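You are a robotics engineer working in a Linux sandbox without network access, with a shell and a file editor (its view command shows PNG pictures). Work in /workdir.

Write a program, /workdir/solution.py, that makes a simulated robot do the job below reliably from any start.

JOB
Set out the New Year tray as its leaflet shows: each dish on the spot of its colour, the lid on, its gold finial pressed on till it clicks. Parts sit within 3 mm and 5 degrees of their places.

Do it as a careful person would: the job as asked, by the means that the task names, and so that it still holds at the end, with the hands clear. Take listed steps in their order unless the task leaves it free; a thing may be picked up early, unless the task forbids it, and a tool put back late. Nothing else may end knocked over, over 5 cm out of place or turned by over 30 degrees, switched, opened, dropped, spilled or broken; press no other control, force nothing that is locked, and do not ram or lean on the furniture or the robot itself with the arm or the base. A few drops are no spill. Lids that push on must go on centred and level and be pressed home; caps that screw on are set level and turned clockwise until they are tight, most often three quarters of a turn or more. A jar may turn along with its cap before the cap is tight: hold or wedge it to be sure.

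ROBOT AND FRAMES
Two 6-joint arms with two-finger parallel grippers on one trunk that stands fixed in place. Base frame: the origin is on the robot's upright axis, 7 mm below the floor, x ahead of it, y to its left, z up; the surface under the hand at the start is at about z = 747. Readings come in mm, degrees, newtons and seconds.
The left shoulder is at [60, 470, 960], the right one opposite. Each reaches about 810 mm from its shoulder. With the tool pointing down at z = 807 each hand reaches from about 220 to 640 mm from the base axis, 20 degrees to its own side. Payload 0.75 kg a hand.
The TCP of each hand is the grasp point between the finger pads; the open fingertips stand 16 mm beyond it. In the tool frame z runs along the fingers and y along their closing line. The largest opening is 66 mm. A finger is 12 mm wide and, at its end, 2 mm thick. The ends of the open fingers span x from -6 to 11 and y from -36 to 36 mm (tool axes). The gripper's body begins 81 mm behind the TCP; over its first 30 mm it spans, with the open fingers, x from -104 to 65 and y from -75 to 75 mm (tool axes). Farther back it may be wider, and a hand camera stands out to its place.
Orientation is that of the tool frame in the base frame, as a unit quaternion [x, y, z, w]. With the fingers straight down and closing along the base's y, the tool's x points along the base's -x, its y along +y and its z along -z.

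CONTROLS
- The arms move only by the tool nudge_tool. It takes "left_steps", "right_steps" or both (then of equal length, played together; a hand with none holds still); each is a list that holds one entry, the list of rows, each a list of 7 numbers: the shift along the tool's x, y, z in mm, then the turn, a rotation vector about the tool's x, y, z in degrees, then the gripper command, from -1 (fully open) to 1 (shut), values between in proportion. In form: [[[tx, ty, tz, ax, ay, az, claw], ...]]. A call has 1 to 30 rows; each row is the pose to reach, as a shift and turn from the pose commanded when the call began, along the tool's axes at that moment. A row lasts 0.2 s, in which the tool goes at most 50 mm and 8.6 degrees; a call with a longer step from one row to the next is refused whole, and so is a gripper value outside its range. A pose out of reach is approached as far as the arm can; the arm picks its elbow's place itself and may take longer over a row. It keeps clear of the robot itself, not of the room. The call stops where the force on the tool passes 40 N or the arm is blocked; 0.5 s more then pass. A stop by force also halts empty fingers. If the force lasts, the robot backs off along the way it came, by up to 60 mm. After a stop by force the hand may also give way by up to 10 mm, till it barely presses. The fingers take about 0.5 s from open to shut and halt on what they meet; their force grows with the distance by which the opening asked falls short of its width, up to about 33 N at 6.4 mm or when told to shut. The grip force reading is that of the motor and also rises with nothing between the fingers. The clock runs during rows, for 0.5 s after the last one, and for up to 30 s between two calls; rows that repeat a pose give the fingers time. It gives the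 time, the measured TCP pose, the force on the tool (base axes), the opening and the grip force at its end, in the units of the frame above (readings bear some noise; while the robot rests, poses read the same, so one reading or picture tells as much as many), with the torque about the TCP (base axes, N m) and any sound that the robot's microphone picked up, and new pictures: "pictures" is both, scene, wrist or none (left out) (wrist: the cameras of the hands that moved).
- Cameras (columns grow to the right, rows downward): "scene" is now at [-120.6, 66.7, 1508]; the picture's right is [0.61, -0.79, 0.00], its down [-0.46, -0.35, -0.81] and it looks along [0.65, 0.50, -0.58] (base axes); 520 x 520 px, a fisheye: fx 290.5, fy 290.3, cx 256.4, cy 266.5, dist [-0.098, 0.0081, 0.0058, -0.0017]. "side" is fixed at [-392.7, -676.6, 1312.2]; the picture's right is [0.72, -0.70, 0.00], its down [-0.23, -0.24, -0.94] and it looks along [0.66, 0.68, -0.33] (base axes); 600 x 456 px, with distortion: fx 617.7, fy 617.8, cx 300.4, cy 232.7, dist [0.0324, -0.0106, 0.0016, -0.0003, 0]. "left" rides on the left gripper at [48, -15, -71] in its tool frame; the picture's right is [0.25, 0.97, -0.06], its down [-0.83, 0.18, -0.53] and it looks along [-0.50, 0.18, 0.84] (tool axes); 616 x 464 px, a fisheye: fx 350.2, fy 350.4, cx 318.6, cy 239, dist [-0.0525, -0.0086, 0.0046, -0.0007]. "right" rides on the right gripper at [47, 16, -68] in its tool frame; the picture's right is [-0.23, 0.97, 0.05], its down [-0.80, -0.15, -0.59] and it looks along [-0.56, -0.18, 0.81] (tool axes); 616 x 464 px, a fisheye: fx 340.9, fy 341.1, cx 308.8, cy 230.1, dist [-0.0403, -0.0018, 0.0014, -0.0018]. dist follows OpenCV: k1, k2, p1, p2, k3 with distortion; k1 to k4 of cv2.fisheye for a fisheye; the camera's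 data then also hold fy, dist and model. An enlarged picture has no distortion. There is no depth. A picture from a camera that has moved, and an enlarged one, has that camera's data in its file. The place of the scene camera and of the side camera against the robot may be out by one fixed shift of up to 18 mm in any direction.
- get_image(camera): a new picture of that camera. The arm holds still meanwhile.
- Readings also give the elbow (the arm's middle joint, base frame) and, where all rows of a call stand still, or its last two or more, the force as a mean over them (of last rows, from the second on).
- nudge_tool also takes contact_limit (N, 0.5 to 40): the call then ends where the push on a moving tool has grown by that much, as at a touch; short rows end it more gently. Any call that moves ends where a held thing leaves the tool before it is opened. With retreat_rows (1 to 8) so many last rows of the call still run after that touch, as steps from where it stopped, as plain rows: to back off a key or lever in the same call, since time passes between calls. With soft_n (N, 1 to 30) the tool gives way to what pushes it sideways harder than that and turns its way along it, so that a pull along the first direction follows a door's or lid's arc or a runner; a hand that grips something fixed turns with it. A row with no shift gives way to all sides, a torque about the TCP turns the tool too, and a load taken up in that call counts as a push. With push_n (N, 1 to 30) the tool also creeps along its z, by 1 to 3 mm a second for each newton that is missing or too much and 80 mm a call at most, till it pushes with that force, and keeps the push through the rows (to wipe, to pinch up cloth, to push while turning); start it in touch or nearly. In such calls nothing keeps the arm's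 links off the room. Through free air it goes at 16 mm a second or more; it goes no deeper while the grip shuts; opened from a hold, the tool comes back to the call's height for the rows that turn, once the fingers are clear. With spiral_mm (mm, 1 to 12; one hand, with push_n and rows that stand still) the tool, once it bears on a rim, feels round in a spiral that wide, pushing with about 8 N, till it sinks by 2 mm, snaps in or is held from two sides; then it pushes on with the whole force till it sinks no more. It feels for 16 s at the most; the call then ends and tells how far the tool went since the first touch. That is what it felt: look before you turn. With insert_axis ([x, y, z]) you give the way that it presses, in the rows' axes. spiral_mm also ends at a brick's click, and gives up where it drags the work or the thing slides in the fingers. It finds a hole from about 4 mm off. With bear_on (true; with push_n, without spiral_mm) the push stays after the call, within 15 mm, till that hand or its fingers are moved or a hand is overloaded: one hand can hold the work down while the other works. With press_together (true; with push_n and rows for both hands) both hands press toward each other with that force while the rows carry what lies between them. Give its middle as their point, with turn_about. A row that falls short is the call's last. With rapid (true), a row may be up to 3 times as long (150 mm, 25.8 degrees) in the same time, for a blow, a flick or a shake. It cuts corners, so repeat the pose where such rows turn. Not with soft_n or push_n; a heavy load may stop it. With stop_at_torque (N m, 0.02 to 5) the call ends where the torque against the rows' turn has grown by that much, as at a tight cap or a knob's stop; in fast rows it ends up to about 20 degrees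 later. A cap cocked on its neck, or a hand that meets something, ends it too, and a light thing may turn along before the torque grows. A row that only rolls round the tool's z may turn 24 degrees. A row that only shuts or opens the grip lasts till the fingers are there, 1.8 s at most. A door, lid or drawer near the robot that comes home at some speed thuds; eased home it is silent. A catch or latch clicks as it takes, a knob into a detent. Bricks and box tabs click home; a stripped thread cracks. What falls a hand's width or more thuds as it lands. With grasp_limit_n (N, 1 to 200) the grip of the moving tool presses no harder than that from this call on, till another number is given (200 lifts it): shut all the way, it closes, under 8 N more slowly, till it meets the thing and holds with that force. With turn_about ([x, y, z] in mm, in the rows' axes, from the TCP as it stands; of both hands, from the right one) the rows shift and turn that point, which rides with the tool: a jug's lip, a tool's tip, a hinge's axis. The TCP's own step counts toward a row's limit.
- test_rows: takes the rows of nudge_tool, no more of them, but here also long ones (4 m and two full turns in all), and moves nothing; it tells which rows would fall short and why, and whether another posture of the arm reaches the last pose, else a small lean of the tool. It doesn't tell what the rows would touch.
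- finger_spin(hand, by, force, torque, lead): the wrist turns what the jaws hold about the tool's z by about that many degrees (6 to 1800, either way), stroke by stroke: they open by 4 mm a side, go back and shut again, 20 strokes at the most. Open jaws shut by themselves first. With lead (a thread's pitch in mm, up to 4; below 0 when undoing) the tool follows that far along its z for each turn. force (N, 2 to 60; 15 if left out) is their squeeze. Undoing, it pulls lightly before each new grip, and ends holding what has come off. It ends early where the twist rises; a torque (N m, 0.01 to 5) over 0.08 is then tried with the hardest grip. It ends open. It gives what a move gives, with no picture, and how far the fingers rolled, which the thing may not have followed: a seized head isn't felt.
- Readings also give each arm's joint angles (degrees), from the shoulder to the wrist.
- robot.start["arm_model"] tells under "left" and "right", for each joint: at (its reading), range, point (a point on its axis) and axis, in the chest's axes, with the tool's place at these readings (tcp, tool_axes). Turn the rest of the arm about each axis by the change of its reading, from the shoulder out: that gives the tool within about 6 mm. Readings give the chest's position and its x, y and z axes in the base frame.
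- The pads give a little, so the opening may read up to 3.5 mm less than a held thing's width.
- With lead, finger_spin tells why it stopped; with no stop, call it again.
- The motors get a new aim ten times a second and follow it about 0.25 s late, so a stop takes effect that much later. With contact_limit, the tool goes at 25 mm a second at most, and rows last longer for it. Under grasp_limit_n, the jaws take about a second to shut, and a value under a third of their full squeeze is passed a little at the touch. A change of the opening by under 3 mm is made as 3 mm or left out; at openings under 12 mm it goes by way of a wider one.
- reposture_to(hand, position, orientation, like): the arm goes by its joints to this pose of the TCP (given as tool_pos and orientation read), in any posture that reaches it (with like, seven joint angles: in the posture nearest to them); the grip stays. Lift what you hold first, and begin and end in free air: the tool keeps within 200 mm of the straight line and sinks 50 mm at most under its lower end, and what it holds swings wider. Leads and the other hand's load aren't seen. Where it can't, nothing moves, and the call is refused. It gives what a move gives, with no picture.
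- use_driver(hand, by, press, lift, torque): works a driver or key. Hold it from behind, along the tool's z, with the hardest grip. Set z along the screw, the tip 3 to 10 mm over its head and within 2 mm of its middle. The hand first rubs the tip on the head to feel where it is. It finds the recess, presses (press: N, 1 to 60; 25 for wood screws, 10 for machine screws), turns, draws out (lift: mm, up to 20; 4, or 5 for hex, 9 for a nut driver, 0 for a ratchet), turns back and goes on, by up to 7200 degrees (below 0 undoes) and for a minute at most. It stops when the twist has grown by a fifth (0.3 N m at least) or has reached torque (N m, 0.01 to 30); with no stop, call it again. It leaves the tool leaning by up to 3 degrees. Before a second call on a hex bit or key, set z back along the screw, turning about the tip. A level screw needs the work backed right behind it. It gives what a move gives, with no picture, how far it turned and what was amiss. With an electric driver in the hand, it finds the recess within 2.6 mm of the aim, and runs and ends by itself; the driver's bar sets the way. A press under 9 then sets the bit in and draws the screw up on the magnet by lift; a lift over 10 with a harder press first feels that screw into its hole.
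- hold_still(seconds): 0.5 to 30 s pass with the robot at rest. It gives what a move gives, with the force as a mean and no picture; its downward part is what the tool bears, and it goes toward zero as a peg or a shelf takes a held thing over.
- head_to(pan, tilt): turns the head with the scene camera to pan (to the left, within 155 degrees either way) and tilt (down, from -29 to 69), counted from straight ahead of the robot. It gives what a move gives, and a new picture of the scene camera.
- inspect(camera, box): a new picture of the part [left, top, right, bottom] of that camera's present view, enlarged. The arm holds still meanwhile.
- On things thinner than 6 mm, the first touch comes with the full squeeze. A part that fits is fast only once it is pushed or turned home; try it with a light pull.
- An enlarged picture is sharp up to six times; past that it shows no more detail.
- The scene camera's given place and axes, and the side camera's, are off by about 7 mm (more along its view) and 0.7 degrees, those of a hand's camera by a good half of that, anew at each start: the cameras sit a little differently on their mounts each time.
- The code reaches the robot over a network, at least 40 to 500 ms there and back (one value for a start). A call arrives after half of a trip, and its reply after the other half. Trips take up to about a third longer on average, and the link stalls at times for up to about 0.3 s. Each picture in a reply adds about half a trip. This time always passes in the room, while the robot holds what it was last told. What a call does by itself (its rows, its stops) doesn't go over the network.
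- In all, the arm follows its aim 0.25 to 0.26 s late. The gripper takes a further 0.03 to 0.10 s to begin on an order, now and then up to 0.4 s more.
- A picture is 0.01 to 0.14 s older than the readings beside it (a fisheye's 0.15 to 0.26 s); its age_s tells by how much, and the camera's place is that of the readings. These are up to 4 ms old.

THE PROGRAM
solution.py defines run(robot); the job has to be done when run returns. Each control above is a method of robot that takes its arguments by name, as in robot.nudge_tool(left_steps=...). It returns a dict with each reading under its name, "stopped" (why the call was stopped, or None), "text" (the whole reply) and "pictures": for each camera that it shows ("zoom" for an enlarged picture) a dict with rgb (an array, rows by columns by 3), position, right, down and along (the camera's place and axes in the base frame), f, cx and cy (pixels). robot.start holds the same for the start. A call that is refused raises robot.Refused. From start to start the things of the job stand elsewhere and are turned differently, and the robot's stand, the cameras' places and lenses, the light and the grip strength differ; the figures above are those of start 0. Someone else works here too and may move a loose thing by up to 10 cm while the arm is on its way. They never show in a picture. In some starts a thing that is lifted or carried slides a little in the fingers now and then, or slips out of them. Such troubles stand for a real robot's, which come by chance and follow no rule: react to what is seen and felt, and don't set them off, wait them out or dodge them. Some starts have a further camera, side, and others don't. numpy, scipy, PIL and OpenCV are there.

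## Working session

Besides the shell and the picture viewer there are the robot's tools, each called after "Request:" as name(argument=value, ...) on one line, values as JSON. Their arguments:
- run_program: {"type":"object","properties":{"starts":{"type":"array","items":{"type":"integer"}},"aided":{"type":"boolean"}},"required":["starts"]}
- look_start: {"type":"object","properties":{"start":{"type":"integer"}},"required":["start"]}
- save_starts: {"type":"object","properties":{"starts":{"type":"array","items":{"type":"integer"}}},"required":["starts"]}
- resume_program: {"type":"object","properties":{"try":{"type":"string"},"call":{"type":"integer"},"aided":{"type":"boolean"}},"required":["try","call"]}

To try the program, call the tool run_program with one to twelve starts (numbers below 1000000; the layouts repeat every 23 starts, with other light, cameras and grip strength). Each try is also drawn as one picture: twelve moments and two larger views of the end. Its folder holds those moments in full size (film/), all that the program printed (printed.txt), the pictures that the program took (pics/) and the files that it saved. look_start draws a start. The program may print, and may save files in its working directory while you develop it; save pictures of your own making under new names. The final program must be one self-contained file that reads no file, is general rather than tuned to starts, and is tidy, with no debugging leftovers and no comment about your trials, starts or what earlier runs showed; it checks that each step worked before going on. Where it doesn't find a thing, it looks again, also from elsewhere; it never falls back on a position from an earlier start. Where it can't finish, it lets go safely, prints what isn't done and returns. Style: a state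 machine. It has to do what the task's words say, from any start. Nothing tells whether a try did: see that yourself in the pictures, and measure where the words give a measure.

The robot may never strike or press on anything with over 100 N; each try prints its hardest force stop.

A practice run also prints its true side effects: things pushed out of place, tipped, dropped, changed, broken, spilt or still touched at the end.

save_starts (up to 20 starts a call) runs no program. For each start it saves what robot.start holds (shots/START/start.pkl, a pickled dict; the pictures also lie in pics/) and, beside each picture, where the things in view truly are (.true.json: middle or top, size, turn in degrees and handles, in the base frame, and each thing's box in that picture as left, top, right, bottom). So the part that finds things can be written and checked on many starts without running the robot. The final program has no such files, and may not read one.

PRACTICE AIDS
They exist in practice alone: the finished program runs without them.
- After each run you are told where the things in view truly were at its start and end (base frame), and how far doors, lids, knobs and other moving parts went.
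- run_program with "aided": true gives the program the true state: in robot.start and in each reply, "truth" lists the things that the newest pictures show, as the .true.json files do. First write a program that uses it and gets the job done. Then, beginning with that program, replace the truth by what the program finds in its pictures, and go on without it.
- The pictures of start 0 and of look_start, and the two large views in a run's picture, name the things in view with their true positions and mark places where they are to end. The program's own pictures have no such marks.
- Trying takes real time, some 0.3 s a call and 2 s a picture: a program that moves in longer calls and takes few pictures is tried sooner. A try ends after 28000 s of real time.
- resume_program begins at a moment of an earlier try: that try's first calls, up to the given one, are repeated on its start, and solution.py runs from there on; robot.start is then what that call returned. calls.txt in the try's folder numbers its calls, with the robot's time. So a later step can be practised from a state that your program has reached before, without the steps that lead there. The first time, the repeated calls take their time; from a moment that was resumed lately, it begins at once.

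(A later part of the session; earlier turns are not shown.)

```bash
cd /workdir && ls -la . src tools exp runs && cat src/a_base.py src/b_shapes.py
```

```text
.:
total 80
drwxr-xr-x  9 agent agent  4096 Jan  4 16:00 .
drwxr-xr-x 22 root  root   4096 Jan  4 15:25 ..
drwxr-xr-x  2 agent agent  4096 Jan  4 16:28 exp
drwxr-xr-x  2 agent agent  4096 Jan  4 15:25 pics
drwxr-xr-x 23 agent agent  4096 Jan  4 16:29 runs
drwxr-xr-x 30 agent agent  4096 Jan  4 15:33 shots
-rw-r--r--  1 agent agent 40912 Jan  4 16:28 solution.py
drwxr-xr-x  2 agent agent  4096 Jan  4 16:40 src
drwxr-xr-x  3 agent agent  4096 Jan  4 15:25 start0
drwxr-xr-x  2 agent agent  4096 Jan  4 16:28 tools

exp:
total 52
drwxr-xr-x 2 agent agent 4096 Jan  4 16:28 .
drwxr-xr-x 9 agent agent 4096 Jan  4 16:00 ..
-rw-r--r-- 1 agent agent 1932 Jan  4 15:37 base.py
-rw-r--r-- 1 agent agent 6595 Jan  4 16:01 collect.py
-rw-r--r-- 1 agent agent 1853 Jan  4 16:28 collect2.py
-rw-r--r-- 1 agent agent 3500 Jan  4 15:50 dish.py
-rw-r--r-- 1 agent agent 3127 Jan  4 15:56 fing.py
-rw-r--r-- 1 agent agent 3444 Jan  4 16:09 phys.py
-rw-r--r-- 1 agent agent 3328 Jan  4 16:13 phys2.py
-rw-r--r-- 1 agent agent  419 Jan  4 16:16 phys3.py
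-rw-r--r-- 1 agent agent  741 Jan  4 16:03 stair.py
-rw-r--r-- 1 agent agent 2797 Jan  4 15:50 tray.py

runs:
total 92
drwxr-xr-x 23 agent agent 4096 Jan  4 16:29 .
drwxr-xr-x  9 agent agent 4096 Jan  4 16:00 ..
drwxr-xr-x  4 agent agent 4096 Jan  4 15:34 003_start0
drwxr-xr-x  4 agent agent 4096 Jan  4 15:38 004_start0
drwxr-xr-x  4 agent agent 4096 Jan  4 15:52 005_start0
drwxr-xr-x  4 agent agent 4096 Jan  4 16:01 006_start12
drwxr-xr-x  4 agent agent 4096 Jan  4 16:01 006_start16
drwxr-xr-x  4 agent agent 4096 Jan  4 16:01 006_start19
drwxr-xr-x  4 agent agent 4096 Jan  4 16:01 006_start2
drwxr-xr-x  4 agent agent 4096 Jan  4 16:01 006_start6
drwxr-xr-x  4 agent agent 4096 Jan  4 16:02 007_start19
drwxr-xr-x  4 agent agent 4096 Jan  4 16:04 008_start19
drwxr-xr-x  4 agent agent 4096 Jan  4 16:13 009_start0
drwxr-xr-x  4 agent agent 4096 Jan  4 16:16 010_start0
drwxr-xr-x  4 agent agent 4096 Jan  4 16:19 011_start0
drwxr-xr-x  4 agent agent 4096 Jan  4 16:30 012_start100
drwxr-xr-x  4 agent agent 4096 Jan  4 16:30 012_start102
drwxr-xr-x  4 agent agent 4096 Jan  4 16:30 012_start104
drwxr-xr-x  4 agent agent 4096 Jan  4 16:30 012_start107
drwxr-xr-x  4 agent agent 4096 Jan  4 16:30 012_start109
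drwxr-xr-x  4 agent agent 4096 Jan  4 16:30 012_start110
drwxr-xr-x  4 agent agent 4096 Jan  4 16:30 012_start113
drwxr-xr-x  4 agent agent 4096 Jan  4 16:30 012_start118

src:
total 68
drwxr-xr-x 2 agent agent  4096 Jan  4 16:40 .
drwxr-xr-x 9 agent agent  4096 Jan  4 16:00 ..
-rw-r--r-- 1 agent agent  3597 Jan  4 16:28 a_base.py
-rw-r--r-- 1 agent agent 10703 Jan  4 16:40 b_shapes.py
-rw-r--r-- 1 agent agent 12960 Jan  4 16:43 c_vision.py
-rw-r--r-- 1 agent agent 12239 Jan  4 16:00 d_arm.py
-rw-r--r-- 1 agent agent 10482 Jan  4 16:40 e_table.py
-rw-r--r-- 1 agent agent  1192 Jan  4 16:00 z_rec.py

tools:
total 44
drwxr-xr-x 2 agent agent 4096 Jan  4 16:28 .
drwxr-xr-x 9 agent agent 4096 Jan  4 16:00 ..
-rw-r--r-- 1 agent agent 2228 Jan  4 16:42 dev.py
-rw-r--r-- 1 agent agent 4603 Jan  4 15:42 geo.py
-rw-r--r-- 1 agent agent 1154 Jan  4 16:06 jl.py
-rw-r--r-- 1 agent agent 1242 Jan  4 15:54 kin.py
-rw-r--r-- 1 agent agent  290 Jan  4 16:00 logs.py
-rw-r--r-- 1 agent agent  791 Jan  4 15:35 mont.py
-rw-r--r-- 1 agent agent  784 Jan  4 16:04 plot.py
-rw-r--r-- 1 agent agent  270 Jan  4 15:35 truth.py
"""Set out the New Year tray: the cup, the eight dishes, the lid and its finial.

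The head camera surveys the board; the hand cameras guide each grip and each placing by
fitting the outlines of the parts. The job itself is a state machine (class Job, at the end).
Lengths are in mm, angles in degrees, and a pose is a 4 x 4 matrix.
"""
from collections import Counter, namedtuple
from dataclasses import dataclass, field, replace
from functools import cached_property
from itertools import permutations, product

import cv2
import numpy as np
from numpy.linalg import inv, norm, solve
from scipy.ndimage import map_coordinates
from scipy.optimize import linear_sum_assignment
from scipy.spatial import ConvexHull
from scipy.spatial.transform import Rotation


class Setback(Exception):
    """A step did not work out; the job looks again and goes on from what it sees."""


class Impasse(Exception):
    """The job cannot be finished."""


# ---------------------------------------------------------------- geometry

UP = np.array([0.0, 0.0, 1.0])


def turn(vectors):
    """Rotation matrices of rotation vectors."""
    vectors = np.radians(np.asarray(vectors, float))
    if vectors.ndim == 1:
        return cv2.Rodrigues(vectors)[0]
    return Rotation.from_rotvec(vectors).as_matrix()


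def turn_vector(matrix):
    return Rotation.from_matrix(matrix[:3, :3]).as_rotvec(degrees=True)


def pose(position=(0, 0, 0), rotation=np.eye(3)):
    count = np.broadcast_shapes(np.shape(position)[:-1], np.shape(rotation)[:-2])
    result = np.zeros(count + (4, 4))
    result[..., :3, :3], result[..., :3, 3], result[..., 3, 3] = rotation, position, 1
    return result


def upright(position, yaw=0.0):
    return pose(position, turn(np.multiply.outer(yaw, UP)))


def raised(frame, height):
    return pose(height * UP) @ frame


def nudged(frame, six):
    """The frame shifted, and turned about its own origin, along the outer axes."""
    six = np.asarray(six, float)
    return pose(frame[..., :3, 3] + six[..., :3], turn(six[..., 3:]) @ frame[..., :3, :3])


def difference(frame, origin):
    """The six numbers by which origin has to be nudged to become frame."""
    return np.r_[frame[:3, 3] - origin[:3, 3], turn_vector(frame[:3, :3] @ origin[:3, :3].T)]


def leverage(origin, frame):
    """Matrix that turns a nudge of origin into that of a frame that rides with it."""
    result = np.eye(6)
    result[:3, 3:] = np.radians(np.cross(np.eye(3), frame[:3, 3] - origin[:3, 3])).T
    return result


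def moved(frame, points):
    return np.asarray(points, float) @ frame[:3, :3].T + frame[:3, 3]


def yaw_of(frame):
    return np.degrees(np.arctan2(frame[1, 0] - frame[0, 1], frame[0, 0] + frame[1, 1]))


def tilt_of(frame):
    return np.degrees(np.arccos(np.clip(frame[2, 2], -1, 1)))


def apart(frame, other):
    """Level distance between two frames."""
    return norm(frame[..., :2, 3] - other[..., :2, 3], axis=-1)


def unit(vectors):
    return vectors / (norm(vectors, axis=-1, keepdims=True) + 1e-12)


def bearing(angle):
    """Level unit vectors for angles about the vertical."""
    angle = np.radians(angle)
    return np.stack([np.cos(angle), np.sin(angle), np.zeros_like(angle)], -1)


def heading(vector):
    return np.degrees(np.arctan2(vector[1], vector[0]))


def grid(*axes):
    return np.stack(np.meshgrid(*axes, indexing="ij"), -1).reshape(-1, len(axes)).astype(float)


def spread(level, height, tilt, yaw):
    """Covariance of a pose from its standard deviations."""
    return np.diag(np.maximum([level, level, height, tilt, tilt, yaw], 1e-2) ** 2.0)


# ---------------------------------------------------------------- shapes

# Proportions of the set, for a tray 216 mm across. Its true scale is measured at each start.
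TRAY_RADIUS, TRAY_FLOOR, DIVIDER_TOP, RIM_TOP = 108.0, 8.0, 15.6, 22.0
SPOT_CIRCLE, SPOT_RADIUS, SLOT_CIRCLE = 68.0, 13.1, 66.35
DISH_CORNERS = np.array([[-32.15, -11.4, 0], [25.5, -35.3, 0], [30.4, -18, 0], [32.15, 0, 0],
                         [30.4, 18, 0], [25.5, 35.3, 0], [-32.15, 11.4, 0]])
DISH_HEIGHT, WALL, CUP_RADIUS = 34.0, 2.1, 28.75
LID_TOP, FLANGE_TOP, STUD_TOP = 42.0, 44.3, 57.0
FINIAL_PROFILE = np.array([[12, 0], [12, 13], [15, 17], [15, 23.5], [13.6, 25.6], [10, 27.6], [5, 28.7], [0, 29]])
PAGE = pose(rotation=turn([0, 30, 0]))
PAGE_CORNERS = np.array([[0, 210, 0], [0, -210, 0], [0, -210, 297], [0, 210, 297]])
PAGE_COLUMNS, PAGE_ROWS = np.linspace(201, -201, 6), (267, 137, 7)
FINGERTIP = np.array([4.0, 0.0, 16.0])

# Edges are rows of a point and the edge's direction there. A block is a convex body that hides
# what lies behind its opaque faces; a column is an upright prism that the hand has to avoid.
Block = namedtuple("Block", "planes opaque")
Column = namedtuple("Column", "sides top")


def line_edges(start, end, spacing=2.5):
    start, end = np.asarray(start, float), np.asarray(end, float)
    count = max(int(norm(end - start) / spacing), 2)
    shares = (np.arange(count)[:, None] + 0.8) / (count + 0.6)
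    return np.c_[start + shares * (end - start), np.tile(unit(end - start), (count, 1))]


def loop_edges(corners, spacing=2.5):
    return np.vstack([line_edges(a, b, spacing) for a, b in zip(corners, np.roll(corners, -1, 0))])


def circle_edges(radius, height, spacing=2.5, centre=(0, 0, 0)):
    angles = np.linspace(0, 360, int(2 * np.pi * radius / spacing), endpoint=False)
    return np.c_[radius * bearing(angles) + height * UP + centre, bearing(angles + 90)]


def circle(radius):
    return radius * bearing(np.arange(0, 360, 10.0))


def wall_normals(corners):
    return unit(np.cross(np.roll(corners, -1, 0) - corners, UP))


def inset(corners, depth):
    after = wall_normals(corners)
    before = np.roll(after, 1, 0)
    return corners - depth * (after + before) / (1 + (after * before).sum(1, keepdims=True))


def side_planes(corners):
    normals = wall_normals(corners)
    return np.c_[normals, -(normals * corners).sum(1)]


def tube(corners, low, high, floor=False, roof=False):
    planes = np.r_[side_planes(corners), [[0, 0, -1, low], [0, 0, 1, -high]]]
    return Block(planes, np.r_[np.ones(len(corners), bool), floor, roof])


def hidden(block, points, eye):
    """Which points the block hides from the eye; all are given in the block's frame."""
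    starts = points @ block.planes[:, :3].T + block.planes[:, 3]
    slopes = (eye - points) @ block.planes[:, :3].T + 1e-9
    crossings = -starts / slopes
    entries, exits = np.where(slopes < 0, crossings, -np.inf), np.where(slopes > 0, crossings, np.inf)
    first, last = entries.max(1), exits.min(1)
    return (first < last) & (first < 1) & (
        (first > 0) & block.opaque[entries.argmax(1)] | (last > 0) & block.opaque[exits.argmin(1)])


@dataclass
class Shape:
    """What a kind of part looks like and the room that it takes up."""

    creases: list
    blocks: list = field(default_factory=list)
    columns: list = field(default_factory=list)
    footprint: np.ndarray = None
    profile: np.ndarray = None

    def __post_init__(self):
        self.creases = np.vstack(self.creases)
        self.height = max([column.top for column in self.columns], default=0)

    def edges(self, eye):
        """The creases and, for a round part, its silhouette as seen from the eye."""
        if self.profile is None:
            return self.creases
        rim = np.vstack([radius * bearing(np.arange(0, 360, 7.5)) + height * UP for radius, height in self.profile])
        along = unit(rim.mean(0) - eye)
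        across = unit(np.cross(along, [0.6, 0.8, 0] if abs(along[2]) > 0.9 else UP))
        flat = (rim - eye) @ np.c_[across, np.cross(along, across)] / ((rim - eye) @ along)[:, None]
        corners = rim[ConvexHull(flat).vertices]
        starts, ends = corners, np.roll(corners, -1, 0)
        short = norm(ends - starts, axis=1) < 5
        straight = ~short & (abs(norm(starts[:, :2], axis=1) - norm(ends[:, :2], axis=1)) < 0.1)
        arcs = np.c_[(starts + ends) / 2, unit(ends - starts)][short & (starts[:, 2] > 0)]
        return np.vstack([self.creases, arcs] + [line_edges(*pair) for pair in zip(starts[straight], ends[straight])])


def dish_shape():
    top = DISH_HEIGHT * UP
    creases = [loop_edges(DISH_CORNERS + top, 2), loop_edges(inset(DISH_CORNERS, WALL) + top, 2),
               loop_edges(DISH_CORNERS, 3)] + [line_edges(c, c + top, 3) for c in DISH_CORNERS[[0, 1, 5, 6]]]
    return Shape(creases, [tube(inset(DISH_CORNERS, 0.1), 0, DISH_HEIGHT - 0.1, floor=True)],
                 [Column(side_planes(DISH_CORNERS), DISH_HEIGHT)], DISH_CORNERS)


def cup_shape():
    creases = [circle_edges(CUP_RADIUS, DISH_HEIGHT), circle_edges(CUP_RADIUS - WALL, DISH_HEIGHT),
               circle_edges(CUP_RADIUS, 0)]
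    return Shape(creases, [tube(circle(CUP_RADIUS - 0.1), 0, DISH_HEIGHT - 0.1, floor=True)],
                 [Column(side_planes(circle(CUP_RADIUS)), DISH_HEIGHT)], circle(CUP_RADIUS),
                 np.array([[CUP_RADIUS, 0], [CUP_RADIUS, DISH_HEIGHT]]))


def tray_shape():
    creases = [circle_edges(30, DIVIDER_TOP, 4), circle_edges(32, DIVIDER_TOP, 4), circle_edges(99.8, RIM_TOP, 8),
               circle_edges(102.7, RIM_TOP, 8), circle_edges(TRAY_RADIUS, TRAY_FLOOR, 8), circle_edges(TRAY_RADIUS, 0, 8)]
    for angle in np.arange(0, 360, 45.0):
        creases.append(circle_edges(SPOT_RADIUS, TRAY_FLOOR, 3, SPOT_CIRCLE * bearing(angle)))
        divider = upright(15 * UP, angle + 22.5)
        creases += [line_edges(*moved(divider, [[33, side, 0], [98, side, 0]]), 5) for side in (-1, 1)]
    return Shape(creases, [tube(circle(101.3), 0, RIM_TOP - 0.1), tube(circle(TRAY_RADIUS - 0.2), -1, TRAY_FLOOR - 0.1, roof=True)],
                 [Column(side_planes(circle(103)), RIM_TOP), Column(side_planes(circle(TRAY_RADIUS)), TRAY_FLOOR)],
                 circle(TRAY_RADIUS))


def lid_shape():
    creases = [circle_edges(TRAY_RADIUS, LID_TOP, 5), circle_edges(96, LID_TOP, 5), circle_edges(TRAY_RADIUS, 0, 8),
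               circle_edges(18, FLANGE_TOP, 2)]
    blocks = [tube(circle(TRAY_RADIUS - 0.2), 0, LID_TOP - 0.1), tube(circle(96.5), LID_TOP - 12, LID_TOP - 0.1),
              tube(circle(17.8), LID_TOP, FLANGE_TOP - 0.1, roof=True), tube(circle(6), LID_TOP, STUD_TOP, roof=True)]
    return Shape(creases, blocks, [Column(side_planes(circle(TRAY_RADIUS)), FLANGE_TOP),
                                   Column(side_planes(circle(6)), STUD_TOP)], circle(TRAY_RADIUS))


def finial_shape():
    height = FINIAL_PROFILE[-1, 1]
    return Shape([circle_edges(12, 0)], [tube(circle(11.9), 0, 17, roof=True), tube(circle(14.5), 17, 24, True, True)],
                 [Column(side_planes(circle(15)), height)], circle(15), FINIAL_PROFILE)


def leaflet_shape():
    lines = [([0, y, PAGE_ROWS[0]], [0, y, PAGE_ROWS[-1]]) for y in PAGE_COLUMNS]
    lines += [([0, PAGE_COLUMNS[0], z], [0, PAGE_COLUMNS[-1], z]) for z in PAGE_ROWS]
    corners = moved(PAGE, PAGE_CORNERS)
    sides = np.array([[*-PAGE[:3, 0], 0], [0, 1, 0, -210], [0, -1, 0, -210]])
    return Shape([loop_edges(corners, 8)] + [line_edges(*moved(PAGE, line), 25) for line in lines],
                 columns=[Column(sides, corners[:, 2].max())])


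SHAPES = {"tray": tray_shape(), "cup": cup_shape(), "dish": dish_shape(), "lid": lid_shape(),
          "finial": finial_shape(), "leaflet": leaflet_shape()}


def finger_pieces(gap):
    """Corners of the convex pieces of both fingers, in the tool frame."""
    blade = [[-1, 0, 16], [9, 0, 16], [-1, 2, 16], [9, 2, 16], [14.3, 2, -10], [14.3, 13.1, -10],
             [-10.5, 2, -10], [-10.5, 13.1, -10]]
    shank = blade[4:] + [[x, y, -35] for x in (-19, 20) for y in (4, 26)]
    knuckle = [[x, y, z] for x in (-28, 28) for y, z in ((5, -47), (5, -80), (27, -47), (27, -80))]
    return [(np.array(piece) + [0, gap / 2, 0]) * [1, side, 1] for piece in (blade, shank, shank[4:] + knuckle)
            for side in (-1, 1)]


def finger_shape(gap):
    """The outline of the fingertips, against which a hand camera's place is checked."""
    ends = np.array([[[9.01, 2.05, 16.07], [14.29, 13.12, -10]], [[9.01, 0.07, 16.07], [-0.87, 0.07, 16.07]],
                     [[-0.87, 0.07, 16.07], [-18.81, 4.9, -35]]]) + [0, gap / 2, 0]
    return Shape([line_edges(*pair, 2) for side in (-1, 1) for pair in ends * [1, side, 1]])


@dataclass(eq=False)
class Part:
    """A thing of the job, and where it is believed to be."""

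    kind: str
    frame: np.ndarray
    scale: float
    colour: str = ""
    doubt: np.ndarray = field(default_factory=lambda: spread(2, 0.3, 0, 1.5))
    shape: Shape = None

    def __post_init__(self):
        self.shape = self.shape or SHAPES[self.kind]

    def __str__(self):
        return f"{self.colour} {self.kind}".strip()

    @property
    def height(self):
        return self.scale * self.shape.height

    @property
    def radius(self):
        return self.scale * norm(self.shape.footprint, axis=1).max()

    def at(self, frame):
        return replace(self, frame=frame)

    def outer(self, points):
        return moved(self.frame, self.scale * np.asarray(points, float))

    def inner(self, points):
        return moved(inv(self.frame), points) / self.scale

    def edges(self, eye):
        edges = self.shape.edges(self.inner(eye))
        return np.c_[self.outer(edges[:, :3]), edges[:, 3:] @ self.frame[:3, :3].T]

    def hides(self, points, eye):
        points, eye = self.inner(points), self.inner(eye)
        result = np.zeros(len(points), bool)
        for block in self.shape.blocks:
            result |= hidden(block, points, eye)
        return result

    def hull(self):
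        """Points round the foot and the top."""
        foot = loop_edges(self.shape.footprint, 8)[:, :3]
        foot = np.r_[foot, self.shape.footprint] if self.kind == "dish" else self.shape.footprint
        return self.outer(np.r_[foot, foot + self.shape.columns[0].top * UP, [self.shape.height * UP]])

    def clearance(self, points):
        """Distance of points from the part; below zero inside it."""
        points = self.inner(points)
        return self.scale * np.min([np.maximum((points @ column.sides[:, :3].T + column.sides[:, 3]).max(-1),
                                               points[..., 2] - column.top) for column in self.shape.columns], 0)
```

```bash
cd /workdir && cat src/c_vision.py
```

```text
# ---------------------------------------------------------------- vision

DIRECTIONS = 12
GAMMA, BLUR, FAINTEST_EDGE = 0.5, 0.6, 3.5
UNSEEN_CREDIT = 0.25
SEARCH_YAWS = {"dish": (0, 360, 10.0), "tray": (0, 45, 5.0), "leaflet": (-24, 25, 1.5)}

# match is the share of the visible outline that lies on edges of the picture.
Fit = namedtuple("Fit", "frame information match points")


def camera_of(picture):
    axes = np.transpose([picture["right"], picture["down"], picture["along"]])
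    return pose(picture["position"], Rotation.from_matrix(axes).as_matrix())


def pixels_of(picture, points):
    """Where points, given in the camera's axes, appear in its picture."""
    x, y, z = np.moveaxis(points, -1, 0)
    zoom = 1 / np.maximum(z, 1e-6)
    if picture.get("model") == "fisheye":
        radius = np.hypot(x, y) + 1e-9
        angle = np.arctan2(radius, z)
        zoom = angle * np.polyval([*picture["dist"][::-1], 1], angle ** 2) / radius
    return np.stack([picture["cx"] + picture["f"] * zoom * x,
                     picture["cy"] + picture.get("fy", picture["f"]) * zoom * y], -1)


def sampled(image, pixels, method=cv2.INTER_LINEAR):
    return cv2.remap(image, np.float32(pixels), None, method, borderMode=cv2.BORDER_REPLICATE)


class View:
    """Pictures from one place, joined into a picture without distortion, and its edges."""

    def __init__(self, pictures, camera, focal, low, high):
        """low and high bound the view, as slopes to the right and down."""
        self.camera, self.focal, self.centre = camera, focal, -focal * np.asarray(low)
        self.size = np.int32(focal * np.subtract(high, low))
        pixels = np.stack(np.meshgrid(*map(np.arange, self.size)), -1)
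        rays = np.dstack([(pixels - self.centre) / focal, np.ones(self.size[::-1])])
        total = weights = 0
        for picture in pictures:
            source = pixels_of(picture, rays)
            border = np.minimum(source, np.array(picture["rgb"].shape[1::-1]) - 1 - source).min(-1)
            weight = np.float32(np.clip(border, 1e-4, 40))[..., None]
            total = total + weight * sampled(np.float32(picture["rgb"]), source, cv2.INTER_CUBIC)
            weights = weights + weight
        self.rgb = total / weights
        self.open = np.uint8(weights[..., 0] > 3)
        self.open[[0, -1]] = self.open[:, [0, -1]] = 0

    def pixels(self, points):
        points = moved(inv(self.camera), points)
        return self.centre + self.focal * points[..., :2] / np.maximum(points[..., 2:], 3)

    def blank(self, corners):
        """Leave out what a convex body covers."""
        outline = cv2.convexHull(np.int32(self.pixels(corners)))
        cv2.fillConvexPoly(self.open, outline, 0)
        cv2.polylines(self.open, [outline], True, 0, 7)

    def strike(self, part):
        """Leave out the edges that a part accounts for."""
        if part.kind == "leaflet":
            self.blank(part.outer(moved(PAGE, PAGE_CORNERS)))
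        elif part.kind in ("tray", "lid"):
            outline = self.outline([part])
            ends = [self.pixels(moved(part.frame, outline[:, :3] + way * outline[:, 3:])) for way in (-3, 3)]
            cv2.polylines(self.open, list(np.int32(np.stack(ends, 1) + 0.5)), False, 0, 3)
        else:
            self.blank(part.hull())

    def shows(self, points):
        column, row = np.clip(np.int32(self.pixels(points)), 0, self.size - 1).T
        return self.open[row, column] > 0

    def colours(self, points):
        return sampled(self.rgb, self.pixels(points)[None])[0]

    @cached_property
    def edges(self):
        """Edge points, and for each direction and pixel the number of the nearest one."""
        smooth = cv2.GaussianBlur(128 / GAMMA * ((np.maximum(self.rgb, 0) + 12) / 140) ** GAMMA, (0, 0), BLUR)
        dx, dy = (cv2.Scharr(smooth, -1, *order, scale=1 / 32) for order in ((1, 0), (0, 1)))
        xx, xy, yy = (np.einsum("ijk,ijk->ij", a, b) for a, b in ((dx, dx), (dx, dy), (dy, dy)))
        strength = np.sqrt((xx + yy + np.hypot(xx - yy, 2 * xy)) / 2)
        lit = (self.open > 0) & (strength > 0.05)
        row, column = np.nonzero(lit & (strength > max(FAINTEST_EDGE, 2.2 * np.median(strength[lit]))))
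        angle = np.arctan2(*(cv2.GaussianBlur(m, (0, 0), 1.0)[row, column] for m in (2 * xy, xx - yy))) / 2
        place, normal, top = np.c_[column, row], np.c_[np.cos(angle), np.sin(angle)], strength[row, column]
        ahead, behind = (map_coordinates(strength, (place + way * normal).T[::-1], order=1) for way in (1, -1))
        crest = (top > ahead) & (top >= behind)
        chains = np.zeros_like(self.open)
        chains[row[crest], column[crest]] = 1
        chains = cv2.connectedComponents(chains)[1]
        crest &= np.bincount(chains.ravel())[chains[row, column]] >= 7
        place = place + normal * ((ahead - behind) / np.maximum(2 * (2 * top - ahead - behind), 1e-6))[:, None]
        nearest = np.full((DIRECTIONS,) + self.open.shape, len(place), np.int32)
        for k in range(DIRECTIONS):
            chosen = np.flatnonzero(crest & (np.cos(2 * (angle - k * np.pi / DIRECTIONS)) > np.cos(np.radians(34))))
            if len(chosen):
                blank = np.ones_like(self.open)
                blank[row[chosen], column[chosen]] = 0
                labels = cv2.distanceTransformWithLabels(blank, cv2.DIST_L2, 3, labelType=cv2.DIST_LABEL_PIXEL)[1]
                nearest[k] = chosen[labels - 1]
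        return np.float32(np.r_[place, [[-1e4, -1e4]]].T), nearest

    def compare(self, frames, outline):
        """Lay an outline over the picture in many poses, given in the camera's axes."""
        (columns, rows), nearest = self.edges
        frames, outline = np.float32(frames), np.float32(outline)
        levers, tangents = (np.moveaxis(frames[:, :3, :3] @ outline[:, k:k + 3].T, 1, 0) for k in (0, 3))
        points = levers + frames[:, :3, 3].T[..., None]
        depth = np.maximum(points[2], 3)
        x, y = points[:2] / depth
        nx, ny = y * tangents[2] - tangents[1], tangents[0] - x * tangents[2]
        nx, ny = np.array([nx, ny]) / (np.sqrt(nx * nx + ny * ny) + 1e-9)
        u, v = float(self.centre[0]) + self.focal * x, float(self.centre[1]) + self.focal * y
        column, row = (np.int32(np.clip(w + 0.5, 0, size - 1)) for w, size in zip((u, v), self.size.tolist()))
        edge = nearest[np.int32(np.arctan2(ny, nx) * (DIRECTIONS / np.pi) + DIRECTIONS + 0.5) % DIRECTIONS, row, column]
        du, dv = columns[edge] - u, rows[edge] - v
        miss = du * nx + dv * ny
        square = miss ** 2 + np.maximum(abs(du * ny - dv * nx) - 1.5, 0) ** 2
        return self.open[row, column] > 0, square, miss, levers, (nx, ny, -nx * x - ny * y), self.focal / depth

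    def credits(self, frames, outline, width):
        """How well each point of the outline lies on an edge in each pose, and whether it is seen."""
        seen, square, *_ = self.compare(frames, outline)
        return np.where(seen, np.exp(-0.5 * np.minimum(square / width ** 2, 30)), UNSEEN_CREDIT), seen

    def scores(self, frames, outline, width):
        batches = np.array_split(frames, len(frames) * len(outline) // 50000 + 1)
        return np.concatenate([self.credits(batch, outline, width)[0].mean(1) for batch in batches])

    def pull(self, anchors, offsets, precision, outline, widths):
        """Draw poses toward the nearest edges, against a spring that holds them to their anchors."""
        for width in widths:
            seen, square, miss, levers, slope, zoom = self.compare(nudged(anchors, offsets), outline)
            slope = np.array(slope) * zoom
            jacobian = np.moveaxis(np.r_[slope, np.radians(np.cross(levers, slope, axis=0))], 0, 1)
            weights = seen / (1 + square / (2 * width) ** 2) ** 2 * (60 / len(outline) / width ** 2)
            weighted = np.float64(jacobian * weights[:, None])
            information = weighted @ np.float64(jacobian).transpose(0, 2, 1)
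            offsets = offsets + solve(information + precision,
                                      weighted @ np.float64(miss)[..., None] - precision @ offsets[..., None])[..., 0]
        return offsets, information

    def outline(self, parts, others=(), frame=None):
        """The visible edges of parts, in the frame of the first, if that were at the given pose."""
        if frame is not None:
            parts = [part.at(frame @ inv(parts[0].frame) @ part.frame) for part in parts]
        eye = self.camera[:3, 3]
        edges = np.vstack([part.edges(eye) for part in parts])
        for part in [*parts, *others]:
            edges = edges[~part.hides(edges[:, :3], eye)]
        return np.c_[moved(inv(parts[0].frame), edges[:, :3]), edges[:, 3:] @ parts[0].frame[:3, :3]]

    def fit(self, parts, doubt, others=(), tries=120):
        """Find the pose of the first part, with the rest riding on it, near where it is believed to be."""
        axes = np.kron(np.eye(2), self.camera[:3, :3])
        anchor, doubt = inv(self.camera) @ parts[0].frame, axes.T @ doubt @ axes
        precision, chance = inv(doubt), np.random.default_rng(0)
        zoom = self.focal / max(norm(anchor[:3, 3]), 60)

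        def best(offsets, outline, width, count):
            strain = np.einsum("ki,ij,kj->k", offsets, precision, offsets)
            return offsets[np.argsort(0.001 * strain - self.scores(nudged(anchor, offsets), outline, width))[:count]]

        def in_sight(offset):
            frame = self.camera @ nudged(anchor, offset)
            outline = self.outline(parts, others, frame)
            return outline[self.shows(moved(frame, outline[:, :3]))]

        outline = in_sight(np.zeros(6)) if tries <= 120 else self.outline(parts, others)
        if len(outline) < 12:
            return Fit(parts[0].frame, np.zeros((6, 6)), 0.0, 0)
        coarse = max(2.0, 1.5 * zoom)
        offsets = chance.multivariate_normal(np.zeros(6), doubt, 12 * tries) * np.linspace(0, 2, 12 * tries)[:, None]
        offsets = best(offsets, thinned(outline, 60), 1.5 * coarse, tries)
        offsets = self.pull(anchor, offsets, precision, thinned(outline, 110), np.geomspace(coarse, 1.2, 8))[0]
        offsets = best(offsets, thinned(outline, 250), 1.2, 6)
        outline = in_sight(offsets[0])
        if len(outline) < 12:
            return Fit(parts[0].frame, np.zeros((6, 6)), 0.0, 0)
        shake = chance.multivariate_normal(np.zeros(6), inv(precision + inv(spread(1.5, 2.5, 1.5, 1.5))), 24)
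        offsets = self.pull(anchor, np.r_[offsets, offsets[0] + shake], precision, thinned(outline, 250), (2, 1.5, 1.2, 1, 0.8))[0]
        offsets, information = self.pull(anchor, best(offsets, outline, 0.9, 1), precision, outline, (0.8, 0.7, 0.6))
        credits, seen = self.credits(nudged(anchor, offsets), outline, 1.0)
        return Fit(self.camera @ nudged(anchor, offsets[0]), axes @ information[0] @ axes.T,
                   credits[seen].sum() / max(seen.sum(), 20), seen.sum())

    def search(self, part, places, count):
        """Rough poses of an upright part that stands at about one of the places, the likeliest first."""
        places = places[self.shows(places + part.height * UP)]
        if not len(places):
            return []
        eye, zoom = self.camera[:3, 3], self.focal / norm(places.mean(0) - self.camera[:3, 3])
        if part.kind in SEARCH_YAWS:
            frames = upright(places[:, None], np.arange(*SEARCH_YAWS[part.kind])).reshape(-1, 4, 4)
            outline = part.shape.creases * np.repeat([part.scale, 1], 3)
            outline = outline[outline[:, 2] > (0.99 * part.height if part.kind == "dish" else 0)]
        else:
            frames = upright(places, heading((places - eye).T))
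            outline = self.outline([part.at(frames[norm(places - places.mean(0), axis=1).argmin()])])
        frames = inv(self.camera) @ frames
        for points, keep in ((14, 20000), (50, 1500)):
            frames = frames[np.argsort(-self.scores(frames, thinned(outline, points), 2.5 * zoom))[:keep]]
        axes = np.kron(np.eye(2), self.camera[:3, :3])
        offsets = self.pull(frames, np.zeros((len(frames), 6)), inv(axes.T @ spread(4, 0, 0, 6) @ axes),
                            thinned(outline, 50), zoom * np.array([2, 1.5, 1]))[0]
        frames = nudged(frames, offsets)
        frames = self.camera @ frames[np.argsort(-self.scores(frames, thinned(outline, 150), max(zoom, 1)))]
        found = []
        while len(frames) and len(found) < count:
            found.append(frames[0])
            frames = frames[apart(frames, frames[0]) > 12]
        return found


def joined(pictures, camera):
    """One view made of enlarged pictures."""
    slopes = np.vstack([(np.array([[0, 0], p["rgb"].shape[1::-1]]) - [p["cx"], p["cy"]]) / p["f"] for p in pictures])
    return View(pictures, camera, 1100.0, slopes.min(0), slopes.max(0))


def thinned(rows, count):
    return rows[np.linspace(0, len(rows) - 1, min(count, len(rows))).astype(int)]
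```

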